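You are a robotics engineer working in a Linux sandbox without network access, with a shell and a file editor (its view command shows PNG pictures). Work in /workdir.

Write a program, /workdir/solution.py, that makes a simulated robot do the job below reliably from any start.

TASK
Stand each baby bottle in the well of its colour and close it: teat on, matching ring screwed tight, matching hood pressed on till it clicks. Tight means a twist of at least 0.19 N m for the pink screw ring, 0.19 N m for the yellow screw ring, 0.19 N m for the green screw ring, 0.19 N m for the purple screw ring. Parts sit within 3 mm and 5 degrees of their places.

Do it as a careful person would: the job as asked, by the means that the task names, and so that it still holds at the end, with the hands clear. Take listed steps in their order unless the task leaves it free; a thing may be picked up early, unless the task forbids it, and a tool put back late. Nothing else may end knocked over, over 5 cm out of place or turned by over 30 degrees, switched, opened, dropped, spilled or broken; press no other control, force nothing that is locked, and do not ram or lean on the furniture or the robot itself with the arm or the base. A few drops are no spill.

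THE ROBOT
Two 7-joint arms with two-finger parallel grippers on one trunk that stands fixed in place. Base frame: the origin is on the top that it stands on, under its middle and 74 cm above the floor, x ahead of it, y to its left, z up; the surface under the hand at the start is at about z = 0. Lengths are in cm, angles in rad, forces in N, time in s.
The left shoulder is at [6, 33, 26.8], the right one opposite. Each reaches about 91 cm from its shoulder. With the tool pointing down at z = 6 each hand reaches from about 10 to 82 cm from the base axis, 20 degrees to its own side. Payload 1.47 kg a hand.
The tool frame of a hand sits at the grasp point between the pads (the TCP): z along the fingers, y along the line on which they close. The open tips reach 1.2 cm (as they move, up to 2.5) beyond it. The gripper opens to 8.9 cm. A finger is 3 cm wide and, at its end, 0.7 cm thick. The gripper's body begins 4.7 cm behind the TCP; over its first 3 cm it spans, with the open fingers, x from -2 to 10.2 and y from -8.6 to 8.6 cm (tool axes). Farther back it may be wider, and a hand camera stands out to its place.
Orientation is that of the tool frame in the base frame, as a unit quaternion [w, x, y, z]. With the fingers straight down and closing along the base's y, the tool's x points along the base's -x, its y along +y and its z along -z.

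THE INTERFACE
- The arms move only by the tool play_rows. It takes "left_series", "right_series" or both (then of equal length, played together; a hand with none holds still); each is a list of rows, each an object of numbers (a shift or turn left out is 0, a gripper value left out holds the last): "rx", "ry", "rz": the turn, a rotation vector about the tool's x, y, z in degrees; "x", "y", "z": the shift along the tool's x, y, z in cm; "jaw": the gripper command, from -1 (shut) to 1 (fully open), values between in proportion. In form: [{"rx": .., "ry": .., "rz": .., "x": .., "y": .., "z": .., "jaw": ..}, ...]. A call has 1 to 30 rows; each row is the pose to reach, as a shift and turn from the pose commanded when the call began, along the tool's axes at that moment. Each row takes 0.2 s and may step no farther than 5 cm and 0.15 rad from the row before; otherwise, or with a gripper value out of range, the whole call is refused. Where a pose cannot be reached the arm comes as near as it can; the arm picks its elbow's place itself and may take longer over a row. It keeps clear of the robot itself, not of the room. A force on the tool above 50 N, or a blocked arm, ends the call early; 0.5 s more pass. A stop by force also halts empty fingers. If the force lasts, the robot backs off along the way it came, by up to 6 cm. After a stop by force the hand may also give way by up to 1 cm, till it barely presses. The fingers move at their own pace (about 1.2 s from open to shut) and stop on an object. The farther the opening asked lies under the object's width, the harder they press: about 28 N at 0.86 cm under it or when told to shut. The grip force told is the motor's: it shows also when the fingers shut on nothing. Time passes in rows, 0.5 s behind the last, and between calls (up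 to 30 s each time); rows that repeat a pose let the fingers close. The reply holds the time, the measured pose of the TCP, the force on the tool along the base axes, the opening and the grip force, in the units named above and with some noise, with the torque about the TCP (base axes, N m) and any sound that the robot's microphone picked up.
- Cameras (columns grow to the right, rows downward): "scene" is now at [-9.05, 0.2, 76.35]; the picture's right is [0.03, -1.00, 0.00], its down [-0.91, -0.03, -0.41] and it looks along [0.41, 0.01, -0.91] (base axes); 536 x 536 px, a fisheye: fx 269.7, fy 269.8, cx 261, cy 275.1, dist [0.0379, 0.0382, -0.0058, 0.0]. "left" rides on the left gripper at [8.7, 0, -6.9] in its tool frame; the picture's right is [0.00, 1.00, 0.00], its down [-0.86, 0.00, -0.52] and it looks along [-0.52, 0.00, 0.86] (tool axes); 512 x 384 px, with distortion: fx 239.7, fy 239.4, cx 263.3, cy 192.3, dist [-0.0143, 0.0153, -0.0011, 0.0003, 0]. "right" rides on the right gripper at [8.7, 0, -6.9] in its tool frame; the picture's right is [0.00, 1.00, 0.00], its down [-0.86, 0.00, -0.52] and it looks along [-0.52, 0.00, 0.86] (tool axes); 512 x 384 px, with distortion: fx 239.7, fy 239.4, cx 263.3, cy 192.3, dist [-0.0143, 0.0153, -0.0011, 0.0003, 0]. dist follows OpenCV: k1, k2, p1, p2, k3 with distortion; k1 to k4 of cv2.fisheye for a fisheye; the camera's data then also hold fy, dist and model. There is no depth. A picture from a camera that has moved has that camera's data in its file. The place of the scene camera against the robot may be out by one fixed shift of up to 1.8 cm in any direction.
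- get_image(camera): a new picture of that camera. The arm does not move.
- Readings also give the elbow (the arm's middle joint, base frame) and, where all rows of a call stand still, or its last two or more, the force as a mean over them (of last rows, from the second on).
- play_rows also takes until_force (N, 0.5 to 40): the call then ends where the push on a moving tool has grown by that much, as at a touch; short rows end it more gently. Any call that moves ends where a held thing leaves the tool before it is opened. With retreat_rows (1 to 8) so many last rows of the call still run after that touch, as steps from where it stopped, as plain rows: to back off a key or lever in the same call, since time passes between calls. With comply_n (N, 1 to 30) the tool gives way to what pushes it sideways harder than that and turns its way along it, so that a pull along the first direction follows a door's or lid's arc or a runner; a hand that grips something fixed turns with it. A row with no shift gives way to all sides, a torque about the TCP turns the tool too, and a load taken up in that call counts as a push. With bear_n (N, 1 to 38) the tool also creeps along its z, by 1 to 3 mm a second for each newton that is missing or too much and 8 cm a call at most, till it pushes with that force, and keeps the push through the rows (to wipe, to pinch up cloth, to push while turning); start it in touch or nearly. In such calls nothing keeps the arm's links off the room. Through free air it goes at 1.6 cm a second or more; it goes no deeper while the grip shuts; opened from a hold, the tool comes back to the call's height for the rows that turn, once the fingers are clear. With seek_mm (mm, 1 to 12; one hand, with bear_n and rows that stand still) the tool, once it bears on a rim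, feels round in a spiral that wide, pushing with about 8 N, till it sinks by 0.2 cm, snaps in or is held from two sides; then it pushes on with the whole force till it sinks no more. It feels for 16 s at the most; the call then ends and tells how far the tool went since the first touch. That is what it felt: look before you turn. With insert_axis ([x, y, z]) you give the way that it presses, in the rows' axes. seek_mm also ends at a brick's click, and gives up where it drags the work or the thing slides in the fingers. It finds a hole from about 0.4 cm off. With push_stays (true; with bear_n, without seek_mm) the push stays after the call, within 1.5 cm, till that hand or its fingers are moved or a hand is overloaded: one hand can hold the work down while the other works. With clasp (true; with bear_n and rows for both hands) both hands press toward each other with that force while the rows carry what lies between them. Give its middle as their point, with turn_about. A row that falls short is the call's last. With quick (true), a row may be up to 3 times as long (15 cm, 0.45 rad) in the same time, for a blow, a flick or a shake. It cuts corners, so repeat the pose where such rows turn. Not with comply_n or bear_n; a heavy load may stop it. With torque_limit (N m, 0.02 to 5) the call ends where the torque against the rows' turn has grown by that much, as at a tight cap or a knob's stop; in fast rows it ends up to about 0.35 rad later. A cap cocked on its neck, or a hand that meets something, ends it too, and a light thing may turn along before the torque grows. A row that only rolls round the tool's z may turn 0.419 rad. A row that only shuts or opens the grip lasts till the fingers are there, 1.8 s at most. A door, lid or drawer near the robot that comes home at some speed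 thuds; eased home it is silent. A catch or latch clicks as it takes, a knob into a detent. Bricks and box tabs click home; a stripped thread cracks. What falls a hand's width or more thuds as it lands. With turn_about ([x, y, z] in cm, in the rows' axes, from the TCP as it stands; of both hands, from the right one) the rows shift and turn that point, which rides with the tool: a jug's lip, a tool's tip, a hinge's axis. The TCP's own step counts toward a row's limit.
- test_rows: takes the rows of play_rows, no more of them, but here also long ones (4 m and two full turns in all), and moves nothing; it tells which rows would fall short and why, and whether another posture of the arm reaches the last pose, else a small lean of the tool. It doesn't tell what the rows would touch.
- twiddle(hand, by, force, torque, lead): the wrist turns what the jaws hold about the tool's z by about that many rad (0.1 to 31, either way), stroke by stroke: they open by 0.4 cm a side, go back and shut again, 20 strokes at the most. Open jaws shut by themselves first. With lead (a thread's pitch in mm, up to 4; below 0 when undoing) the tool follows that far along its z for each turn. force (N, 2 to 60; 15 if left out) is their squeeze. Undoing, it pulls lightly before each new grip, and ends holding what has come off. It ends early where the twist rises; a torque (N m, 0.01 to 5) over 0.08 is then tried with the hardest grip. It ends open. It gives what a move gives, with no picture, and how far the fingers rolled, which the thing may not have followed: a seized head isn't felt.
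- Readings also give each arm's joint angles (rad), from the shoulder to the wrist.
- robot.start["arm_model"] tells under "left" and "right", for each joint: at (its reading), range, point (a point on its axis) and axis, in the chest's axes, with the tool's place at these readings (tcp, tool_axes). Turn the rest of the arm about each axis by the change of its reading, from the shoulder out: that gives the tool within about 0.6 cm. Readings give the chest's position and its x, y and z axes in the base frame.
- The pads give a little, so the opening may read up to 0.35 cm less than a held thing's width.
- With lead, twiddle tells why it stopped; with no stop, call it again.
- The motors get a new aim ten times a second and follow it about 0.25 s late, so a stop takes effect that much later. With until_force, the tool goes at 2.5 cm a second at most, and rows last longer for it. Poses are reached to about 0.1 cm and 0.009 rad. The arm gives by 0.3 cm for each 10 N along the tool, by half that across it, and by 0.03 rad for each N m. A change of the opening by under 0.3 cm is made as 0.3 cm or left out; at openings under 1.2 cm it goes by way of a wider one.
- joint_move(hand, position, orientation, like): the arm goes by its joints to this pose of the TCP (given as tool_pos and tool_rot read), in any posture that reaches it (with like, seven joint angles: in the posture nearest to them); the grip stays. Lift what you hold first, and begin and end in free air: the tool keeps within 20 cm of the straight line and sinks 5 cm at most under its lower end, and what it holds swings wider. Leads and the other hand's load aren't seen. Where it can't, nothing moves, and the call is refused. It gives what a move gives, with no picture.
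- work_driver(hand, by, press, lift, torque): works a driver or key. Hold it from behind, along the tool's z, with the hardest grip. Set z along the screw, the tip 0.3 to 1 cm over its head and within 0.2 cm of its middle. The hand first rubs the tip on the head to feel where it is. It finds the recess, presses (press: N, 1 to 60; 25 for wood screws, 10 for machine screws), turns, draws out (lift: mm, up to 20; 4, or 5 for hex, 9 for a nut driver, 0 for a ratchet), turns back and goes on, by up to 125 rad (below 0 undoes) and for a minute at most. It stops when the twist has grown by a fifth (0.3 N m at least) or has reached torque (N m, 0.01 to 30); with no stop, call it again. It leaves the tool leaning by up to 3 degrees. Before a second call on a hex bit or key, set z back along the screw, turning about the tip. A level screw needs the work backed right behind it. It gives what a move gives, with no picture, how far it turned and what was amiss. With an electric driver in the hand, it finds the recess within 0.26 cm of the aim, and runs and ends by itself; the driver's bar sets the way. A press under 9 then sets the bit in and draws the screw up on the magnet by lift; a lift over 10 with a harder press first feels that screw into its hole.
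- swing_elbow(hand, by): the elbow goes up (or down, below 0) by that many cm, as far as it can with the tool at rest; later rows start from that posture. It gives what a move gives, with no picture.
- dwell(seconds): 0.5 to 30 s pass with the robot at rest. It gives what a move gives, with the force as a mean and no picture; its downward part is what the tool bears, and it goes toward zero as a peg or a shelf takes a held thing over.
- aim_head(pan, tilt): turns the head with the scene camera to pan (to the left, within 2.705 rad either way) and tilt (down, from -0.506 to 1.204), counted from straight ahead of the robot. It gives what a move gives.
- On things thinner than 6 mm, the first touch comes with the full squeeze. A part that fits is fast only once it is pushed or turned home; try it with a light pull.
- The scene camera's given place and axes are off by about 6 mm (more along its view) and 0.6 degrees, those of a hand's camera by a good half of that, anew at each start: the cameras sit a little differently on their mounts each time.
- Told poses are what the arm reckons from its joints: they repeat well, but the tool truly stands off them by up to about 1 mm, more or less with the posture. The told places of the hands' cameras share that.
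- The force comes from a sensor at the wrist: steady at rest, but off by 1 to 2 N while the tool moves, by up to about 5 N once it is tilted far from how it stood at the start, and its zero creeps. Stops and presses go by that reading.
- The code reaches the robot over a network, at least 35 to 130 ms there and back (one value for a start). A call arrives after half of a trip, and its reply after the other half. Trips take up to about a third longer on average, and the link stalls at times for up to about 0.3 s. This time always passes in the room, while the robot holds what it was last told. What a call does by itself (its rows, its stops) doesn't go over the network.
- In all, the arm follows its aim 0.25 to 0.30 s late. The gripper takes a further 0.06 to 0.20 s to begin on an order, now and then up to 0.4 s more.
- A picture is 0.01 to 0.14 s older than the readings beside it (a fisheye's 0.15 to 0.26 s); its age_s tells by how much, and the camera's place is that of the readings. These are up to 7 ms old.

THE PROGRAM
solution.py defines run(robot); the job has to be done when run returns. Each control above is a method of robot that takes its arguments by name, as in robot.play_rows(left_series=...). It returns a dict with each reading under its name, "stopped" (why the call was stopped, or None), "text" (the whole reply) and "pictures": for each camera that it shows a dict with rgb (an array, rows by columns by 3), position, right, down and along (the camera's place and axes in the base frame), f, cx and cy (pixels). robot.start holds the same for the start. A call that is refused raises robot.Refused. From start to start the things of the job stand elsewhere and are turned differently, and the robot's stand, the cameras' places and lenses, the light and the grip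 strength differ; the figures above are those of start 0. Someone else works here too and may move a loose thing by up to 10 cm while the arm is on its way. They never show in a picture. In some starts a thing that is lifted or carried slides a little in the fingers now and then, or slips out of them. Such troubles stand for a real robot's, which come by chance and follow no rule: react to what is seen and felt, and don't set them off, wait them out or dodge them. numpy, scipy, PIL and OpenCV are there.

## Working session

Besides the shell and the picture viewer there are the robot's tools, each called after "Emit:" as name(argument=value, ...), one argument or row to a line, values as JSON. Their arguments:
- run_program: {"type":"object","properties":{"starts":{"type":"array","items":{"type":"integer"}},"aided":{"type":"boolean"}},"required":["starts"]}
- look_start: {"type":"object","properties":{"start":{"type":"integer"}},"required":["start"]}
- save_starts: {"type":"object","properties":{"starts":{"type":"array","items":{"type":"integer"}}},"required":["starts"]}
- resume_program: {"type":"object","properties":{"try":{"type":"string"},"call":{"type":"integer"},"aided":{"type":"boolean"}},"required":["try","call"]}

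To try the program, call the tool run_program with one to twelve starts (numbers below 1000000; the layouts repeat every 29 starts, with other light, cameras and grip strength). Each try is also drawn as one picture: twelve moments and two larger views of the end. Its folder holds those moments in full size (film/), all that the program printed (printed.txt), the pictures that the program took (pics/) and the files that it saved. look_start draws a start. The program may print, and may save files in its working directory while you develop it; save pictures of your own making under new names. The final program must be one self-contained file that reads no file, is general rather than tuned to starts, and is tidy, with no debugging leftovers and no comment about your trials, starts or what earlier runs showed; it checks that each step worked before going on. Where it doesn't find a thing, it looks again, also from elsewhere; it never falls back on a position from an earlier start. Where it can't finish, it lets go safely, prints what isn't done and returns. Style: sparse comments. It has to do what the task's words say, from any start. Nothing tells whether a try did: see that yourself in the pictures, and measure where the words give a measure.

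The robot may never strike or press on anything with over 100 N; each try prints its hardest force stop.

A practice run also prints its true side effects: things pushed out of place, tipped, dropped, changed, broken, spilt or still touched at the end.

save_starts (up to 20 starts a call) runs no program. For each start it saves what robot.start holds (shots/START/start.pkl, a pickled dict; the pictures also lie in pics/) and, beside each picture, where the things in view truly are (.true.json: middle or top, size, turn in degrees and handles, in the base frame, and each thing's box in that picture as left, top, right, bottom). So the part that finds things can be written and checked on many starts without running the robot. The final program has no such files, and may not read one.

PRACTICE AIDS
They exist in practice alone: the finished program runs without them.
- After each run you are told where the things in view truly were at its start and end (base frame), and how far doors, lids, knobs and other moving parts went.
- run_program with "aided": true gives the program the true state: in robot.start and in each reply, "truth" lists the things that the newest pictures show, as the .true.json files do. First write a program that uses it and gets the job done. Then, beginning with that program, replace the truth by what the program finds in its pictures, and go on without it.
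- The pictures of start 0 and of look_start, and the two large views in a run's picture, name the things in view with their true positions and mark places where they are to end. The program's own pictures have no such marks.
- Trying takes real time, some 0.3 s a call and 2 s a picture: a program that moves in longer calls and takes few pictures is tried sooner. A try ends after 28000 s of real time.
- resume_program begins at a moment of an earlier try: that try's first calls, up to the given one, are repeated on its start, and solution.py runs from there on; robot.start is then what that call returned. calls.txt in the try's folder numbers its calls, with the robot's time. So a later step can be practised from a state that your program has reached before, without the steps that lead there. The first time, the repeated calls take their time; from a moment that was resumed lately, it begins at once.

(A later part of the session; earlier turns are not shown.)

Emit:
resume_program(
  try="023_start0",
  call=293,
  aided=true,
)

```text
start 0: the program ran to its end; ended at 566 s after 86 calls; force stops 0; side effects: mamila pink is still touched; mamila pink ring is still touched; picture: runs/027_start0/film.png
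truly, at the start (base frame, cm): pink baby bottle middle [52.7, -27.6, 5.8], turned 43.0 degrees; bottle teat middle [21.4, 38.7, 2.2], turned -135.0 degrees; yellow baby bottle middle [32.6, 26.2, 5.8], turned -28.0 degrees; bottle teat middle [18.7, -21.4, 2.2], turned -134.0 degrees; green baby bottle middle [9.5, -11.4, 5.8], turned 1.0 degrees; bottle teat middle [33.0, -10.7, 2.2], turned -52.0 degrees; purple baby bottle middle [41.8, 19.4, 5.8], turned 0.0 degrees; bottle teat middle [8.3, 18.9, 2.2], turned 135.0 degrees; pink screw ring middle [35.6, -20.5, 0.9], turned 109.0 degrees; pink bottle hood middle [32.7, 14.9, 2.3], turned -77.0 degrees; yellow screw ring middle [30.2, -42.7, 0.9], turned 113.0 degrees; yellow bottle hood middle [42.4, 6.7, 2.3], turned -77.0 degrees; green screw ring middle [34.3, 2.3, 0.9], turned -90.0 degrees; green bottle hood middle [42.3, -48.3, 2.3], turned 76.0 degrees; purple screw ring middle [17.9, 28.8, 0.9], turned 16.0 degrees; purple bottle hood middle [43.0, -3.4, 2.3], turned -75.0 degrees
truly, at the end (base frame, cm): pink baby bottle middle [24.7, 13.5, 6.7], turned 72.0 degrees; bottle teat middle [24.6, 13.7, 14.1], turned 126.0 degrees; yellow baby bottle middle [25.0, 4.3, 6.6], turned -57.0 degrees; bottle teat middle [25.1, -13.0, 14.1], turned -123.0 degrees; green baby bottle middle [25.1, -4.3, 6.6], turned 21.0 degrees; bottle teat middle [25.0, -4.4, 14.1], turned -32.0 degrees; purple baby bottle middle [25.1, -13.1, 6.6], turned -49.0 degrees; bottle teat middle [25.1, 4.3, 14.1], turned 106.0 degrees; pink screw ring middle [24.7, 13.7, 12.2], turned -63.0 degrees; pink bottle hood middle [32.7, 14.9, 2.3], turned -77.0 degrees; yellow screw ring middle [30.2, -42.7, 0.9], turned 113.0 degrees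; yellow bottle hood middle [42.4, 6.7, 2.3], turned -77.0 degrees; green screw ring middle [34.3, 2.3, 0.9], turned -90.0 degrees; green bottle hood middle [42.3, -48.3, 2.3], turned 76.0 degrees; purple screw ring middle [17.9, 28.8, 0.9], turned 16.0 degrees; purple bottle hood middle [43.0, -3.4, 2.3], turned -75.0 degrees
[[0.6  0.44 0.   1.62 0.79 1.66 2.44]] [ True]
   >> ["right joints allow a turn about the tool's z of: [0.873, -6.283]"]
   >> ["right joints allow a turn about the tool's z of: [0.873, -6.283]"]
[ 0.02 -0.01 -0.03]
[20.9, -12.1, -0.8] [-3.9, 4.2, 2.5] {'name': 'pink baby bottle', 'centre': [24.7, 13.3, 6.6], 'size': [5.4, 5.4, 11.6], 'yaw': 83.0, 'tilt': 1, 'foot_top_z': [0.8, 12.5]}
   1.5 -0.02/225/82 -0.01/225/82 0.03/225/81 0.05/225/80 0.06/226/78 0.16/225/77 0.34/225/76 0.33/226/75 0.40/225/75 0.56/225/74 0.62/225/73 0.66/225/72
   -1.5 0.40/225/73 0.28/225/74 0.11/225/75 -0.01/225/76 -0.10/226/77 -0.15/225/79 -0.19/226/80 -0.15/226/81 -0.15/226/83 -0.18/226/84 -0.23/227/84 -0.23/228/85 -0.23/228/86 -0.22/230/86 -0.25/230/87 -0.24/231/88 -0.24/232/88 -0.25/233/89 -0.20/234/89 -0.22/235/90 -0.23/236/90 -0.22/237/91 -0.21/239/91 -0.21/240/91 -0.19/241/91 -0.19/243/91 -0.18/244/91 -0.16/246/91 -0.14/247/91 -0.10/250/90
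   1.5 -0.06/250/89 -0.09/250/87 -0.04/250/86 -0.05/249/85 -0.03/249/84 0.02/248/83 0.00/248/82 0.04/246/82 0.04/246/81 0.04/245/80 0.06/244/80 0.05/243/79 0.06/243/78 0.09/242/78 0.12/241/77 0.14/240/77 0.19/239/76 0.20/238/76 0.23/236/76 0.20/236/75 0.20/234/75 0.27/233/75 0.30/232/75 0.32/230/75 0.32/228/75 0.32/228/74 0.34/227/74 0.42/225/74 0.57/225/73 0.66/225/72
[17.4, -20.8, 3.3] [-5.4, 5.1, 3.5] {'name': 'pink baby bottle', 'centre': [24.7, 13.5, 6.7], 'size': [5.4, 5.4, 11.6], 'yaw': 72.0, 'tilt': 2, 'foot_top_z': [0.7, 12.6]}
```

```bash
cd /workdir; ls; wc -l src/*; cat mk.sh; cat src/1_base.py
```

```text
ba.py
ba2.py
cam.py
ds.py
e1.py
e2.py
e3.py
e4.py
e5.py
e6.py
ih.py
layouts.pkl
lg.py
lib0.py
m21.pkl
m21b.pkl
mk.sh
mont.py
obs.pkl
pics
runs
shots
solution.py
solution_dev021.py
src
start0
summ.py
t1.py
t2.py
t3.py
t4.py
t5.py
t6.py
t7.py
t8.py
t9.py
v
vt.py
   89 src/1_base.py
  290 src/2_vision.py
  144 src/3_space.py
  109 src/4_arm.py
  149 src/5_plan.py
  135 src/6_job.py
  254 src/7_work.py
   37 src/dev.py
 1207 total
#!/bin/bash
cd /workdir; cat src/[1-9]_*.py $1 src/dev.py > solution.py; python3 -c "import solution"
"""Stands four baby bottles in their wells and closes each with teat, screw ring and hood.

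Lengths are in cm, forces in N and torques in N m. A part's place is the middle of its foot.
"""
from copy import copy
from dataclasses import dataclass, field
from functools import reduce
from itertools import islice

import cv2
import numpy as np
from scipy.optimize import least_squares
from scipy.spatial.transform import Rotation, Slerp

UP, LEVEL = np.eye(3)[2], np.eye(3)[:2]
COLOURS = ("pink", "yellow", "green", "purple")
HUES = {"pink": (303, 364), "yellow": (38, 72), "green": (82, 165), "purple": (238, 297), "amber": (20, 62),
        "table": (195, 232)}
TABLE_TINT = np.array([0.71, 1.0, 1.44])

# Outlines as (radius, height above the foot).
PROFILES = {
    "bottle": np.array([(2.42, 0.0), (2.68, 0.4), (2.68, 9.2), (2.1, 11.6)]),
    "teat": np.array([(1.5, 0.0), (2.1, 0.5), (2.1, 0.72), (0.55, 3.8), (0.36, 4.3)]),
    "ring": np.array([(2.72, 0.0), (2.78, 1.25), (2.44, 1.76)]),
    "hood": np.array([(2.72, 0.0), (2.58, 3.46), (2.4, 3.92), (1.48, 4.5)]),
}
BAND_RADIUS, BAND = 2.72, (7.28, 8.6)
RIM = (2.8, 3.78)
RACK_TOP, WELL_FLOOR, WELL_PITCH = 3.4, 0.8, 8.8
CARD = (19.3, 42.0, 26.5)

# How far the fingertips reach past the TCP, by opening.
REACH = ([3.0, 4.2, 5.5, 7.0, 8.9], [2.5, 2.39, 2.18, 1.86, 1.24])
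FULL_OPEN = 8.9


def unit(v):
    return v / (np.linalg.norm(v, axis=-1, keepdims=True) + 1e-12)


def dot(a, b):
    return np.sum(a * b, axis=-1, keepdims=True)


def ramp(x, low, high):
    return np.clip((x - low) / (high - low), 0, 1)


def wrap(angle):
    return (angle + np.pi) % (2 * np.pi) - np.pi


def turn(vector):
    return Rotation.from_rotvec(vector).as_matrix()


def turn_of(matrix):
    return Rotation.from_matrix(matrix).as_rotvec()


def level(angle):
    return np.array([np.cos(angle), np.sin(angle), 0.0])


def pointing_down(yaw, lean=0.0):
    """Tool axes with the camera towards yaw; a positive lean swings the fingers away from the camera's side."""
    x = level(yaw)
    return np.c_[x, np.cross(-UP, x), -UP] @ turn([0, -lean, 0])


def reach(width):
    return float(np.interp(width, *REACH))


def box(x, y, z, step=1.5):
    """Points on the faces of a box."""
    axes = [np.linspace(a, b, int(np.ceil(abs(b - a) / step)) + 1) for a, b in (x, y, z)]
    points = np.stack(np.meshgrid(*axes), -1).reshape(-1, 3)
    return points[((points == points.min(0)) | (points == points.max(0))).any(1)]


def finger_shapes(width):
    """For each finger, points on its blade and knuckle in the tool frame."""
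    half, tip = width / 2, reach(width)
    finger = np.r_[box((-1.5, 1.5), (half, half + 0.8), (tip, tip - 1.3)),
                   box((-1.6, 1.6), (half, half + 1.4), (tip - 2.5, tip - 4.5), 2.0),
                   box((-1.6, 1.6), (half, half + 4.2), (tip - 5.5, -8.5), 2.2)]
    return finger, finger * [1, -1, 1]
```

```bash
cd /workdir; cat src/2_vision.py
```

```text
# ---------------------------------------------------------------- pictures

class View:
    """A hand camera's picture as colour maps, with NaN where the hand hides the scene."""

    def __init__(self, picture, tool, width, gains, mount):
        self.picture, self.tool, self.width = picture, tool, width
        u, _, v = np.linalg.svd(np.array([picture["right"], picture["down"], picture["along"]], float))
        self.told_axes = u @ v
        self.set_mount(mount)
        hue, sat, val = cv2.split(cv2.cvtColor(
            cv2.GaussianBlur(picture["rgb"].astype(np.float32) * np.float32(gains), (0, 0), 0.6), cv2.COLOR_RGB2HSV))
        hue = np.where(hue < 12, hue + 360, hue)
        vivid = ramp(sat, 0.13, 0.3) * ramp(sat * val, 5, 12)
        self.colours = {name: vivid * ramp(hue, low - 5, low + 5) * ramp(hue, high + 5, high - 5)
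                        for name, (low, high) in HUES.items()}
        self.colours["pale"] = ramp(sat, 0.38, 0.22) * ramp(val, 35, 60)
        self.mask_hand()

    def set_mount(self, mount):
        """mount: the camera's shift, turn and zoom against what it is told to be."""
        self.eye = np.array(self.picture["position"], float) + mount[:3] @ self.told_axes
        self.axes = turn(mount[3:6]) @ self.told_axes
        self.focal = np.array([self.picture["f"], self.picture["fy"]]) * (1 + mount[6])

    def mask_hand(self):
        hidden = np.zeros(self.picture["rgb"].shape[:2], np.uint8)
        hidden[int(0.9 * len(hidden)):] = 1
        position, axes = self.tool
        for finger in finger_shapes(self.width):
            pixels = self.project(position + finger @ axes.T)
            cv2.fillConvexPoly(hidden, cv2.convexHull(np.int32(np.clip(pixels, -2000, 2000))), 1)
        self.maps = {name: np.float32(np.where(hidden, np.nan, values)) for name, values in self.colours.items()}

    def without(self, *shapes):
        """The same view with these convex shapes hidden too."""
        hidden = np.zeros(self.picture["rgb"].shape[:2], np.uint8)
        for shape in shapes:
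            cv2.fillConvexPoly(hidden, cv2.convexHull(np.int32(np.clip(self.project(shape), -2000, 2000))), 1)
        view = copy(self)
        view.maps = {name: np.where(hidden, np.float32("nan"), values) for name, values in self.maps.items()}
        return view

    def project(self, points):
        local = (points - self.eye) @ self.axes.T
        x, y = np.moveaxis(local[..., :2] / np.maximum(local[..., 2:], 0.5), -1, 0)
        k1, k2, p1, p2, k3 = self.picture["dist"]
        r2 = np.minimum(x * x + y * y, 4)
        gain = 1 + r2 * (k1 + r2 * (k2 + r2 * k3))
        bent = np.stack([x * gain + 2 * p1 * x * y + p2 * (r2 + 2 * x * x),
                         y * gain + 2 * p2 * x * y + p1 * (r2 + 2 * y * y)], -1)
        return bent * self.focal + [self.picture["cx"], self.picture["cy"]]

    def sample(self, colour, points):
        pixels = np.float32(np.nan_to_num(self.project(points), nan=-9.0)).reshape(-1, 2)
        rows = np.resize(pixels, (len(pixels) // 1024 + 1, 1024, 2))
        values = cv2.remap(self.maps[colour], rows, None, cv2.INTER_LINEAR, borderValue=np.nan)
        return values.ravel()[:len(pixels)].reshape(points.shape[:-1])


def tone(colour):
    """The colour map that shows a part; teats and yellow parts share one."""
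    return "amber" if colour in (None, "yellow") else colour


def white_gains(pictures):
    """Gains that give the table top its own tint."""
    pixels = np.concatenate([p["rgb"][:240:4, ::4].reshape(-1, 3) for p in pictures]).astype(np.float32)
    hue, sat, _ = cv2.cvtColor(pixels[None], cv2.COLOR_RGB2HSV)[0].T
    table = pixels[(hue > 195) & (hue < 240) & (sat > 0.25)]
    if len(table) < 500:
        return np.ones(3)
    return np.clip(TABLE_TINT / np.median(table / table[:, 1:2], axis=0), 0.8, 1.25)


# ---------------------------------------------------------------- outlines
# Each outline is a set of edge points with outward normals square to the line of sight, for many poses at once.

def silhouette(profile, foot, axis, eye, count):
    radius, height = profile.T
    sight = unit(foot + axis * height.mean() - eye)
    side = unit(np.cross(sight, axis + [1e-4, 2e-4, 0]))
    angles = np.linspace(0, 2 * np.pi, count, endpoint=False)[:, None]
    normals = ways = np.cos(angles) * side + np.sin(angles) * np.cross(sight, side)
    for _ in range(3):
        along = dot(normals, axis)
        radial = normals - along * axis
        corner = np.argmax(np.linalg.norm(radial, axis=-1, keepdims=True) * radius + along * height, axis=-1)
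        points = foot + axis * height[corner, None] + unit(radial) * radius[corner, None]
        normals = unit(ways - sight * dot(ways, points - eye) / dot(sight, points - eye))
    return points, normals


def near_side(radius, foot, axis, eye, shares):
    """Directions round a cylinder; shares of -1 and 1 are the ends of the side that the eye sees."""
    towards = eye - foot - axis * dot(eye - foot, axis)
    distance = np.linalg.norm(towards, axis=-1, keepdims=True)
    angles = np.arccos(radius / np.where(distance > 1.3 * radius, distance, np.nan)) * np.array(shares)[:, None]
    return np.cos(angles) * unit(towards) + np.sin(angles) * np.cross(axis, unit(towards))


def circle_edge(radius, height, radial, outward, foot, axis, eye):
    """Points of a circle, their normals, and how far a step along `outward` is foreshortened."""
    points = foot + axis * height + radial * radius
    normals = unit(np.cross(np.cross(axis, radial), points - eye))
    scale = dot(normals, outward)
    return points, normals * np.sign(scale), np.abs(scale)


def outlines(kind, colour, foot, axis, eye, count):
    """A list of (colour map, points, normals, depth of the coloured area behind each point)."""
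    foot, axis = foot[:, None], np.broadcast_to(axis, foot.shape)[:, None]
    if kind == "well":
        angles = np.linspace(0, 2 * np.pi, count, endpoint=False)
        radial = np.c_[np.cos(angles), np.sin(angles), 0 * angles]
        edges = [circle_edge(r, 0, radial, sign * radial, foot, axis, eye) for r, sign in zip(RIM, (-1, 1))]
        points, normals, scale = (np.concatenate(e, 1) for e in zip(*edges))
        return [(colour, points, normals, scale * (RIM[1] - RIM[0]))]
    points, normals = silhouette(PROFILES[kind], foot, axis, eye, count)
    if kind != "bottle":
        return [(tone(colour), points, normals, 0 * points[..., :1] + 1.0)]
    radial = near_side(BAND_RADIUS, foot, axis, eye, np.linspace(-0.8, 0.8, count // 2))
    edges = [circle_edge(BAND_RADIUS, h, radial, sign * axis, foot, axis, eye) for h, sign in zip(BAND, (-1, 1))]
    ends = near_side(BAND_RADIUS, foot, axis, eye, np.repeat([-1, 1], count // 8))
    heights = np.tile(np.linspace(BAND[0] + 0.4, BAND[1] - 0.4, count // 8), 2)[:, None]
    edges.append((foot + axis * heights + ends * BAND_RADIUS, ends, 0 * ends[..., :1] + 0.3))
    band = [np.concatenate(e, 1) for e in zip(*edges)]
    return [(tone(colour), band[0], band[1], band[2] * (BAND[1] - BAND[0])),
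            ("pale", points, normals, 0 * points[..., :1] + 1.0)]


def match(view, kind, colour, feet, axes=UP, slack=0.45):
    """For each pose, how well its outline shows (0 to 1) and which share of it is in view."""
    scores, shares = [], []
    for name, points, normals, depth in outlines(kind, colour, feet, axes, view.eye, 16):
        inside = view.sample(name, points - normals * np.minimum(slack, depth / 2))
        edge = inside * (1 - view.sample(name, points + normals * slack))
        seen = np.isfinite(edge).sum(1)
        scores.append(np.nansum(edge, 1) / np.maximum(seen, 1))
        shares.append(seen / edge.shape[1])
    if kind == "well":
        return scores[0], shares[0]
    sight = feet + axes * PROFILES[kind][-1, 1] - view.eye
    slant = np.linalg.norm(np.cross(unit(sight), axes), axis=1)
    if kind == "bottle":
        band, body = scores
        clear = ramp(slant * view.focal[0] * (BAND[1] - BAND[0]) / np.linalg.norm(sight, axis=1), 3, 6)
        return clear * band * (0.6 + 0.6 * body) + (1 - clear) * (0.65 * body + 0.35 * band), shares[1]
    middle = np.nan_to_num(view.sample(name, feet + axes * (1.0 if kind == "ring" else 2.0)), nan=0.5)
    wrong = middle * ramp(slant, 0.85, 0.7) if kind == "ring" else 1 - middle
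    return scores[0] * (1 - 0.4 * wrong), shares[0]


def evidence(views, kind, colour, feet, axes=UP, slack=0.45):
    """Support over several views; a view in which the thing is hidden counts only a little against it."""
    total = np.zeros(len(feet))
    for view in views:
        score, share = match(view, kind, colour, feet, axes, slack)
        total += np.maximum(score - 0.45, -0.12) * ramp(share, 0.35, 0.8)
    return total


def grid(centre, half, step):
    """Points on a level rectangle."""
    x, y = (np.arange(-h, h + step / 2, step) for h in np.broadcast_to(half, 2))
    return centre + np.stack(np.meshgrid(x, y, [0.0]), -1).reshape(-1, 3)


def search(views, kind, colour, feet, axes=UP, count=1):
    """The best few well separated poses, as (evidence, foot, axis)."""
    axes = np.broadcast_to(axes, feet.shape)
    name = colour if kind == "well" else tone(colour)
    height, spread, least = {"well": (0, 3.3, 2.5), "bottle": (np.mean(BAND), 2.6, 0.25)}.get(kind, (1.0, 1.8, 2))
    probes = (feet + axes * height)[:, None] + spread * np.array([level(a) for a in range(6)])
    likely = np.max([np.nansum(view.sample(name, probes), 1) for view in views], 0) > least
    feet, axes = feet[likely], axes[likely]
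    total = np.concatenate([evidence(views, kind, colour, feet[i:i + 4000], axes[i:i + 4000])
                            for i in range(0, len(feet), 4000)] + [[]])
    found = []
    while len(found) < count and len(total) and total.max() > 0:
        best = total.argmax()
        found.append((total[best], feet[best], axes[best]))
        total[np.linalg.norm(feet - feet[best], axis=1) < 3.5] = 0
    return found


def edge_offsets(view, name, points, normals, depth, span):
    """How far along each normal the colour really ends, and how clear that edge is."""
    steps = np.linspace(-1, 1, 17) * span
    gap = np.minimum(0.2, depth[:, None] / 2)
    line = points[:, None] + normals[:, None] * steps[:, None]
    drop = view.sample(name, line - normals[:, None] * gap) - view.sample(name, line + normals[:, None] * gap)
    drop = np.nan_to_num(drop)
    best = np.argmax(drop - 0.15 * np.abs(steps) / span, 1)
    clarity = drop[np.arange(len(drop)), best]
    near = np.abs(steps - steps[best, None]) <= 2 * gap[..., 0]
    weights = np.maximum(drop - 0.5 * clarity[:, None], 0) * near + 1e-9
    return (weights * steps).sum(1) / weights.sum(1), ramp(clarity, 0.25, 0.7)


def fit(views, kind, colour, foot, axis, shifts, pivots=(), about=None, squash=np.eye(3), clear_foot=False):
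    """Fits the outline to the pictures, free to shift along `shifts` and to turn about `pivots`.

    Each of these is as long as the error that may be expected. `squash` deforms a soft part about its foot.
    A bottle is fitted by its band and, with `clear_foot`, by its foot too.
    Returns the foot, the axis and the share of the outline in view that lies on an edge.
    """
    shifts, pivots = np.reshape(shifts, (-1, 3)), np.reshape(pivots, (-1, 3))
    about, unsquash = foot if about is None else about, np.linalg.inv(squash)
    moved = np.zeros(len(shifts) + len(pivots) + 1)
    for span in (0.7, 0.5, 0.35, 0.25, 0.25):
        rows = []
        edges = [(view, *edge) for view in views
                 for edge in outlines(kind, colour, foot[None], axis, foot + unsquash @ (view.eye - foot), 64)]
        for view, name, points, normals, depth in edges:
            points, normals = foot + (points[0] - foot) @ squash, unit(normals[0] @ unsquash)
            seen = np.isfinite(view.sample(name, points + span * normals))
            if name == "pale":
                seen &= clear_foot & ((points - foot) @ axis < 1)
            points, normals = points[seen], normals[seen]
            offsets, weights = edge_offsets(view, name, points, normals, depth[0, seen], span)
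            blur = np.linalg.norm(points - view.eye, axis=1) * 0.5 / view.focal[0]
            rows.append(np.c_[normals @ shifts.T, np.cross(points - about, normals) @ pivots.T, blur,
                              offsets - blur * moved[-1], weights])
        rows = np.concatenate(rows)
        slopes, offsets, weights = rows[:, :-2], rows[:, -2], rows[:, -1]
        step = np.zeros(len(moved))
        for tolerance in (span, span / 2, span / 4):
            trust = 100 * weights / (1 + ((offsets - slopes @ step) / tolerance) ** 2) ** 2
            step = np.linalg.solve(slopes.T * trust @ slopes + np.eye(len(step)), slopes.T * trust @ offsets - moved)
        moved += step
        shift, spin = step[:len(shifts)] @ shifts, turn(step[len(shifts):-1] @ pivots)
        foot, axis, about = about + shift + spin @ (foot - about), spin @ axis, about + shift
    on_edge = (weights > 0.3) & (np.abs(offsets - slopes @ step) < 0.12)
    return foot, axis, on_edge.sum() / max(len(rows), 24)


def calibrate(views, wells):
    """The camera's mount and the wells' places that explain several views of the rack."""
    middle = np.mean(list(wells.values()), 0)
    along = np.linalg.svd(np.array(list(wells.values())) - middle)[2][0]
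    order = sorted(wells, key=lambda colour: wells[colour] @ along)

    def layout(pose):
        return {colour: np.r_[pose[:2], RACK_TOP] + level(pose[2]) * WELL_PITCH * (i - 1.5)
                for i, colour in enumerate(order)}

    def misfit(values):
        places = layout(values[7:])
        for view in views:
            view.set_mount(values[:7])
        errors = [(view.project(places[colour]) - pixel) * weight for view, colour, pixel, weight in sightings]
        return np.concatenate(errors + [values[:7] / [0.5, 0.5, 0.5, 0.01, 0.01, 0.01, 0.005]])

    values = np.r_[np.zeros(7), middle[:2], np.arctan2(along[1], along[0])]
    for half in (2.0, 0.5):
        sightings = []
        for view in views:
            view.set_mount(values[:7])
            view.mask_hand()
            for colour, place in layout(values[7:]).items():
                for _, start, _ in search([view], "well", colour, grid(place, half, 0.25)):
                    found, _, quality = fit([view], "well", colour, start, UP, LEVEL)
                    if quality > 0.5 and match(view, "well", colour, found[None])[1][0] > 0.7:
                        sightings.append((view, colour, view.project(found), 2.5 * quality))
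        if len(sightings) < 6:
            return None
        values = least_squares(misfit, values, loss="soft_l1", f_scale=2.0, x_scale="jac").x
    error = np.median(np.abs(misfit(values)[:-7]))
    debug("calibration", len(sightings), "sightings, error", error, values)
    return (values[:7], layout(values[7:])) if error < 2.0 else None


def find_card(views):
    """The folded leaflet that stands behind the parts: its middle and the way it faces, or None."""
    sides = np.linspace(0.04, 0.5, 6)[:, None] * [CARD[0] / 2, 0, CARD[2]]
    front = np.linspace(-0.47, 0.47, 14)[:, None] * [0, CARD[1], 0]
    points = np.r_[front, sides + [0, CARD[1] / 2, 0], sides - [0, CARD[1] / 2, 0]] - [CARD[0] / 2, 0, 0]
    inward = np.repeat([unit(np.array([CARD[0] / 2, 0, CARD[2]])) * 2, [0, -1, 0], [0, 1, 0]], [14, 6, 6], 0)
    outward = np.repeat([[-1.2, 0, 0], [0, 1, 0], [0, -1, 0]], [14, 6, 6], 0)
    feet, best = grid(np.array([58.0, 0, 0]), (14, 55), 1.0)[:, None], (0.8, None)
    for yaw in np.radians(np.arange(-30, 31, 3)):
        inner, outer = (feet + (points + step) @ turn(UP * yaw).T for step in (inward, outward))
        total = sum(np.nansum(view.sample("pale", inner) * view.sample("table", outer), 1) for view in views) / 26
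        if total.max() > best[0]:
            best = (total.max(), (feet[total.argmax(), 0], yaw))
    debug("card", best)
    return best[1]
```

```bash
cd /workdir; cat src/3_space.py src/4_arm.py
```

```text
# ---------------------------------------------------------------- what is in the way

@dataclass(eq=False)
class Part:
    kind: str
    colour: str | None
    foot: np.ndarray
    axis: np.ndarray = field(default_factory=UP.copy)
    home: str | None = None

    def __str__(self):
        return f"{self.colour} {self.kind}" if self.colour else self.kind

    @property
    def radius(self):
        return PROFILES[self.kind][:, 0].max()

    @property
    def height(self):
        return PROFILES[self.kind][:, 1].max()

    def distance(self, points):
        offset = points - self.foot
        along = offset @ self.axis
        across = np.sqrt(np.abs(np.einsum("...i,...i", offset, offset) - along ** 2))
        corners = PROFILES[self.kind]
        widest = corners[:, 0].argmax()
        radius = np.interp(along, corners[widest:, 1], corners[widest:, 0])
        return outside(across - radius, np.abs(along - self.height / 2) - self.height / 2)

    def shell(self):
        """Points round the part."""
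        side = unit(np.cross(self.axis, [0.3, 0.5, 0.2]))
        ring = np.array([turn(self.axis * a) @ side for a in np.arange(12) * np.pi / 6])
        return np.concatenate([self.foot + self.axis * h + ring * r for r, h in PROFILES[self.kind]])


def outside(*gaps):
    """Distance to a solid, from the distances to its pairs of faces."""
    return np.sqrt(sum(np.maximum(gap, 0) ** 2 for gap in gaps)) + np.minimum(reduce(np.maximum, gaps), 0)


def post_distance(points, centre, radius, top):
    return outside(np.hypot(points[..., 0] - centre[0], points[..., 1] - centre[1]) - radius, points[..., 2] - top)


def hand_shape(width):
    """Points on the hand and wrist in the tool frame."""
    circle = np.array([level(a) for a in np.arange(12) * np.pi / 6])
    return np.concatenate([*finger_shapes(width),
                           box((-2.4, 3.0), (-5, 5), (-4.3, -8), 2.5), box((-3.8, 3.8), (-5, 5), (-10, -15), 2.5),
                           box((-6.0, -3.0), (-2.6, 2.6), (-7.8, -11.6)), box((7.4, 11.3), (-1.6, 1.6), (-6, -9.8)),
                           box((4.0, 7.0), (-1.6, 1.6), (-9, -13), 2.0),
                           circle * 4.5 - UP * 18, circle * 4.5 - UP * 22])


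@dataclass
class Room:
    """The things on the table, as far as they have been seen."""
    parts: list = field(default_factory=list)
    wells: dict = field(default_factory=dict)
    card: tuple | None = None

    def distance(self, points, ignore=()):
        far = max([68.0] + [part.foot[0] + 7 for part in self.parts])
        gaps = [far - points[..., 0]]
        low, high = points.reshape(-1, 3).min(0) - 6, points.reshape(-1, 3).max(0) + 6
        for part in self.parts:
            ends = np.array([part.foot, part.foot + part.axis * part.height])
            if part not in ignore and (ends.max(0) > low).all() and (ends.min(0) < high).all():
                gaps.append(part.distance(points))
        if self.wells:
            gaps.append(self.rack_distance(points))
        if self.card:
            foot, yaw = self.card
            deep, wide = np.abs((points - foot) @ level(yaw)), np.abs((points - foot) @ level(yaw + np.pi / 2))
            slope = unit(np.array([CARD[2], CARD[0] / 2]))
            gaps.append(outside(wide - CARD[1] / 2, (deep - CARD[0] / 2) * slope[0] + points[..., 2] * slope[1],
                                points[..., 2] - CARD[2]) - 0.7)
        return reduce(np.minimum, gaps)

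    def rack_distance(self, points):
        wells = np.array(list(self.wells.values()))
        middle = wells.mean(0)
        along = np.linalg.svd(wells - middle)[2][0]
        offset = points - middle
        lengthwise, across = np.abs(offset @ along), np.abs(offset @ np.cross(UP, along))
        return np.minimum(outside(lengthwise - 2 * WELL_PITCH - 0.1, across - WELL_PITCH / 2, points[..., 2] - RACK_TOP),
                          outside(lengthwise - 2 * WELL_PITCH - 2.2, across - 1.5, points[..., 2] - 2.0))


class Chain:
    """An arm's kinematics, for many postures at once."""

    # Joints 2 to 6 to start from. The first fold keeps joint 3; the others keep joint 5 and reach close to the base.
    FOLDS = np.array([(-0.3, 0, 2.3, 0, 1.2), (-0.3, -0.8, 2.8, 2.6, -0.4), (-0.3, 0.8, 2.8, -2.6, -0.4)])

    def __init__(self, model, chest):
        self.at, self.limits = np.array(model["at"]), np.array(model["range"])
        self.points, self.axes = np.array(model["point"]) + chest, unit(np.array(model["axis"]))
        self.tcp = np.array(model["tcp"]) + chest
        self.tool = Rotation.from_matrix(np.array(model["tool_axes"]).T).as_matrix()
        self.base = self.points[0] * [1, 1, 0]

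    def forward(self, joints):
        spins = turn((self.axes * (joints - self.at)[..., None]).reshape(-1, 3)).reshape(-1, 7, 3, 3)
        frame, shift, points, axes = np.eye(3)[None].repeat(len(joints), 0), 0, [], []
        for point, axis, spin in zip(self.points, self.axes, spins.swapaxes(0, 1)):
            points.append(frame @ point + shift)
            axes.append(frame @ axis)
            frame = frame @ spin
            shift = points[-1] - frame @ point
        return frame @ self.tcp + shift, frame @ self.tool, np.stack(points, 1), np.stack(axes, 1)

    def heading(self, places):
        return np.arctan2(places[..., 1] - self.base[1], places[..., 0] - self.base[0])

    def solve(self, places, frames, folds, joints=None):
        """Joints for each pose and fold, and whether they reach it."""
        free = np.arange(7) != np.where(folds == 0, 2, 4)[:, None]
        if joints is None:
            joints = np.zeros((len(places), 7))
            joints[:, 0] = self.heading(places) * self.axes[0, 2] - self.FOLDS[folds, 1]
            joints[:, 1:6] = self.FOLDS[folds]
            _, tool, _, axes = self.forward(joints)
            joints[:, 6] = np.arctan2(dot(np.cross(tool[..., 0], frames[..., 0]), axes[:, 6]),
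                                      dot(tool[..., 0], frames[..., 0]))[:, 0]
        low, high = self.limits.T + [[0.08], [-0.08]]
        for _ in range(16):
            tcp, tool, points, axes = self.forward(joints)
            error = np.c_[(places - tcp) / 30, np.cross(tool, frames, axis=1).sum(2) / 2]
            slopes = np.concatenate([np.cross(axes, tcp[:, None] - points) / 30, axes], 2) * free[..., None]
            step = (slopes @ np.linalg.solve(slopes.swapaxes(1, 2) @ slopes + 3e-4 * np.eye(6), error[..., None]))[..., 0]
            joints = joints + step / np.maximum(1, np.abs(step).max(1, keepdims=True) / 0.3)
            joints = np.c_[np.clip(joints[:, :6], low[:6], high[:6]), wrap(joints[:, 6])]
        return joints, (np.linalg.norm(error, axis=1) < 0.005) & (np.abs(joints[:, 6]) < high[6] - 0.1)

    def links(self, joints):
        """Points along the middle of the upper arm, the forearm and the wrist."""
        points = self.forward(joints)[2]
        shares = np.linspace(0, 1, 6)[:, None]
        return [points[:, a, None] + shares * (points[:, b] - points[:, a])[:, None] for a, b in ((1, 3), (3, 5), (5, 6))]


# ---------------------------------------------------------------- one arm

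class Setback(Exception):
    """A step did not go as it should."""


class Arm:
    def __init__(self, robot, side):
        self.robot, self.side = robot, side
        self.chain = Chain(robot.start["arm_model"][side], np.array(robot.start["chest position"]))
        self.outward = np.sign(self.chain.base[1])
        self.mount, self.gains = np.zeros(7), white_gains([robot.start["pictures"][side]])
        self.wells, self.parked = {}, None
        self.read(robot.start)
        self.aim = self.place

    def read(self, reply):
        def value(name):
            return np.array(reply[f"{self.side}_{name}"], float)

        self.place, self.frame = value("tool_pos"), Rotation.from_quat(np.roll(value("tool_rot"), -1)).as_matrix()
        self.joints, self.force, self.torque = value("joint angles"), value("ft_force"), value("torque")
        self.width, self.squeeze = float(value("grip_width")), float(value("grip_force"))
        self.stopped, self.text = reply.get("stopped"), reply.get("text", "")
        return reply

    def look(self):
        picture = self.robot.get_image(camera=self.side)["pictures"][self.side]
        return View(picture, (self.place, self.frame), self.width, self.gains, self.mount)

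    def rows(self, poses, width=None):
        jaw = {} if width is None else {"jaw": float(np.clip(2 * width / FULL_OPEN - 1, -1, 1))}
        return [dict(zip(("x", "y", "z", "rx", "ry", "rz"),
                         map(float, np.r_[(place - self.aim) @ self.frame, np.degrees(turn_of(self.frame.T @ frame))])),
                     **jaw) for place, frame in poses]

    def play(self, rows, **options):
        """Rows count from the pose last commanded, which the hand only comes near; `aim` keeps track of it."""
        aim = self.aim + self.frame @ [rows[-1].get(name, 0.0) for name in "xyz"]
        self.read(self.robot.play_rows(**{f"{self.side}_series": rows}, **options))
        plain = not self.stopped and np.linalg.norm(aim - self.place) < 0.25
        self.aim = self.place + 0.6 * plain * (aim - self.place)

    def line(self, place, frame, step):
        spin = turn_of(self.frame.T @ frame)
        count = int(max(np.linalg.norm(place - self.aim) / step, np.linalg.norm(spin) / 0.13)) + 1
        return [(self.aim + (place - self.aim) * s, self.frame @ turn(spin * s))
                for s in np.arange(1, count + 1) / count]

    def follow(self, poses, width=None, **options):
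        """Plays the poses; False if the hand was stopped on the way."""
        while poses:
            count = 1
            while count < min(len(poses), 30) and np.linalg.norm(turn_of(self.frame.T @ poses[count][1])) < 2.9:
                count += 1
            self.play(self.rows(poses[:count], width), **options)
            if self.stopped:
                return False
            poses = poses[count:]
        return True

    def can_follow(self, poses):
        rows = self.rows(poses[::-1][::len(poses) // 30 + 1][::-1])
        reply = self.robot.test_rows(**{f"{self.side}_series": rows})
        debug("test", reply["text"][:300])
        return not reply.get(f"{self.side} hand would fall short")

    def move(self, place, frame=None, width=None, step=3.0, **options):
        """A straight move that has to get there."""
        frame = self.frame if frame is None else frame
        if not self.follow(self.line(place, frame, step), width, **options):
            raise Setback(f"the {self.side} hand was stopped: {self.stopped}")
        if np.linalg.norm(place - self.place) > 2.5:
            raise Setback(f"the {self.side} hand fell short")

    def settle(self, place, frame):
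        """Moves, then takes out what error is left."""
        for tolerance in (0.04, 0.12, 0.15):
            if np.linalg.norm(place - self.aim) < tolerance and np.linalg.norm(turn_of(self.frame.T @ frame)) < 0.01:
                return
            self.move(place, frame)
        if np.linalg.norm(place - self.place) > 0.3:
            raise Setback(f"the {self.side} hand fell short")

    def rise(self, height, width=None):
        if self.place[2] < height - 0.3:
            self.move(np.r_[self.aim[:2], height], width=width)

    def lower(self, place, force, step=0.5):
        """Goes down to the place; True if it touched something."""
        return not self.follow(self.line(place, self.frame, step), until_force=force)

    def set_jaws(self, width):
        self.play(self.rows([(self.aim, self.frame)] * 2, width))

    def swing(self, place, frame, joints):
        orientation = np.roll(Rotation.from_matrix(frame).as_quat(), 1)
        self.read(self.robot.joint_move(hand=self.side, position=place.tolist(), orientation=orientation.tolist(),
                                        like=joints.tolist()))
        self.aim = self.place
        if self.stopped:
            raise Setback(f"the {self.side} arm was stopped: {self.stopped}")

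    def roll(self, angle, step, **options):
        count = int(np.ceil(abs(angle) / step))
        angles = list(np.arange(1, count + 1) * angle / count)
        self.play([{"rz": float(np.degrees(a))} for a in angles + angles[-1:] * min(2, 30 - count)], **options)
```

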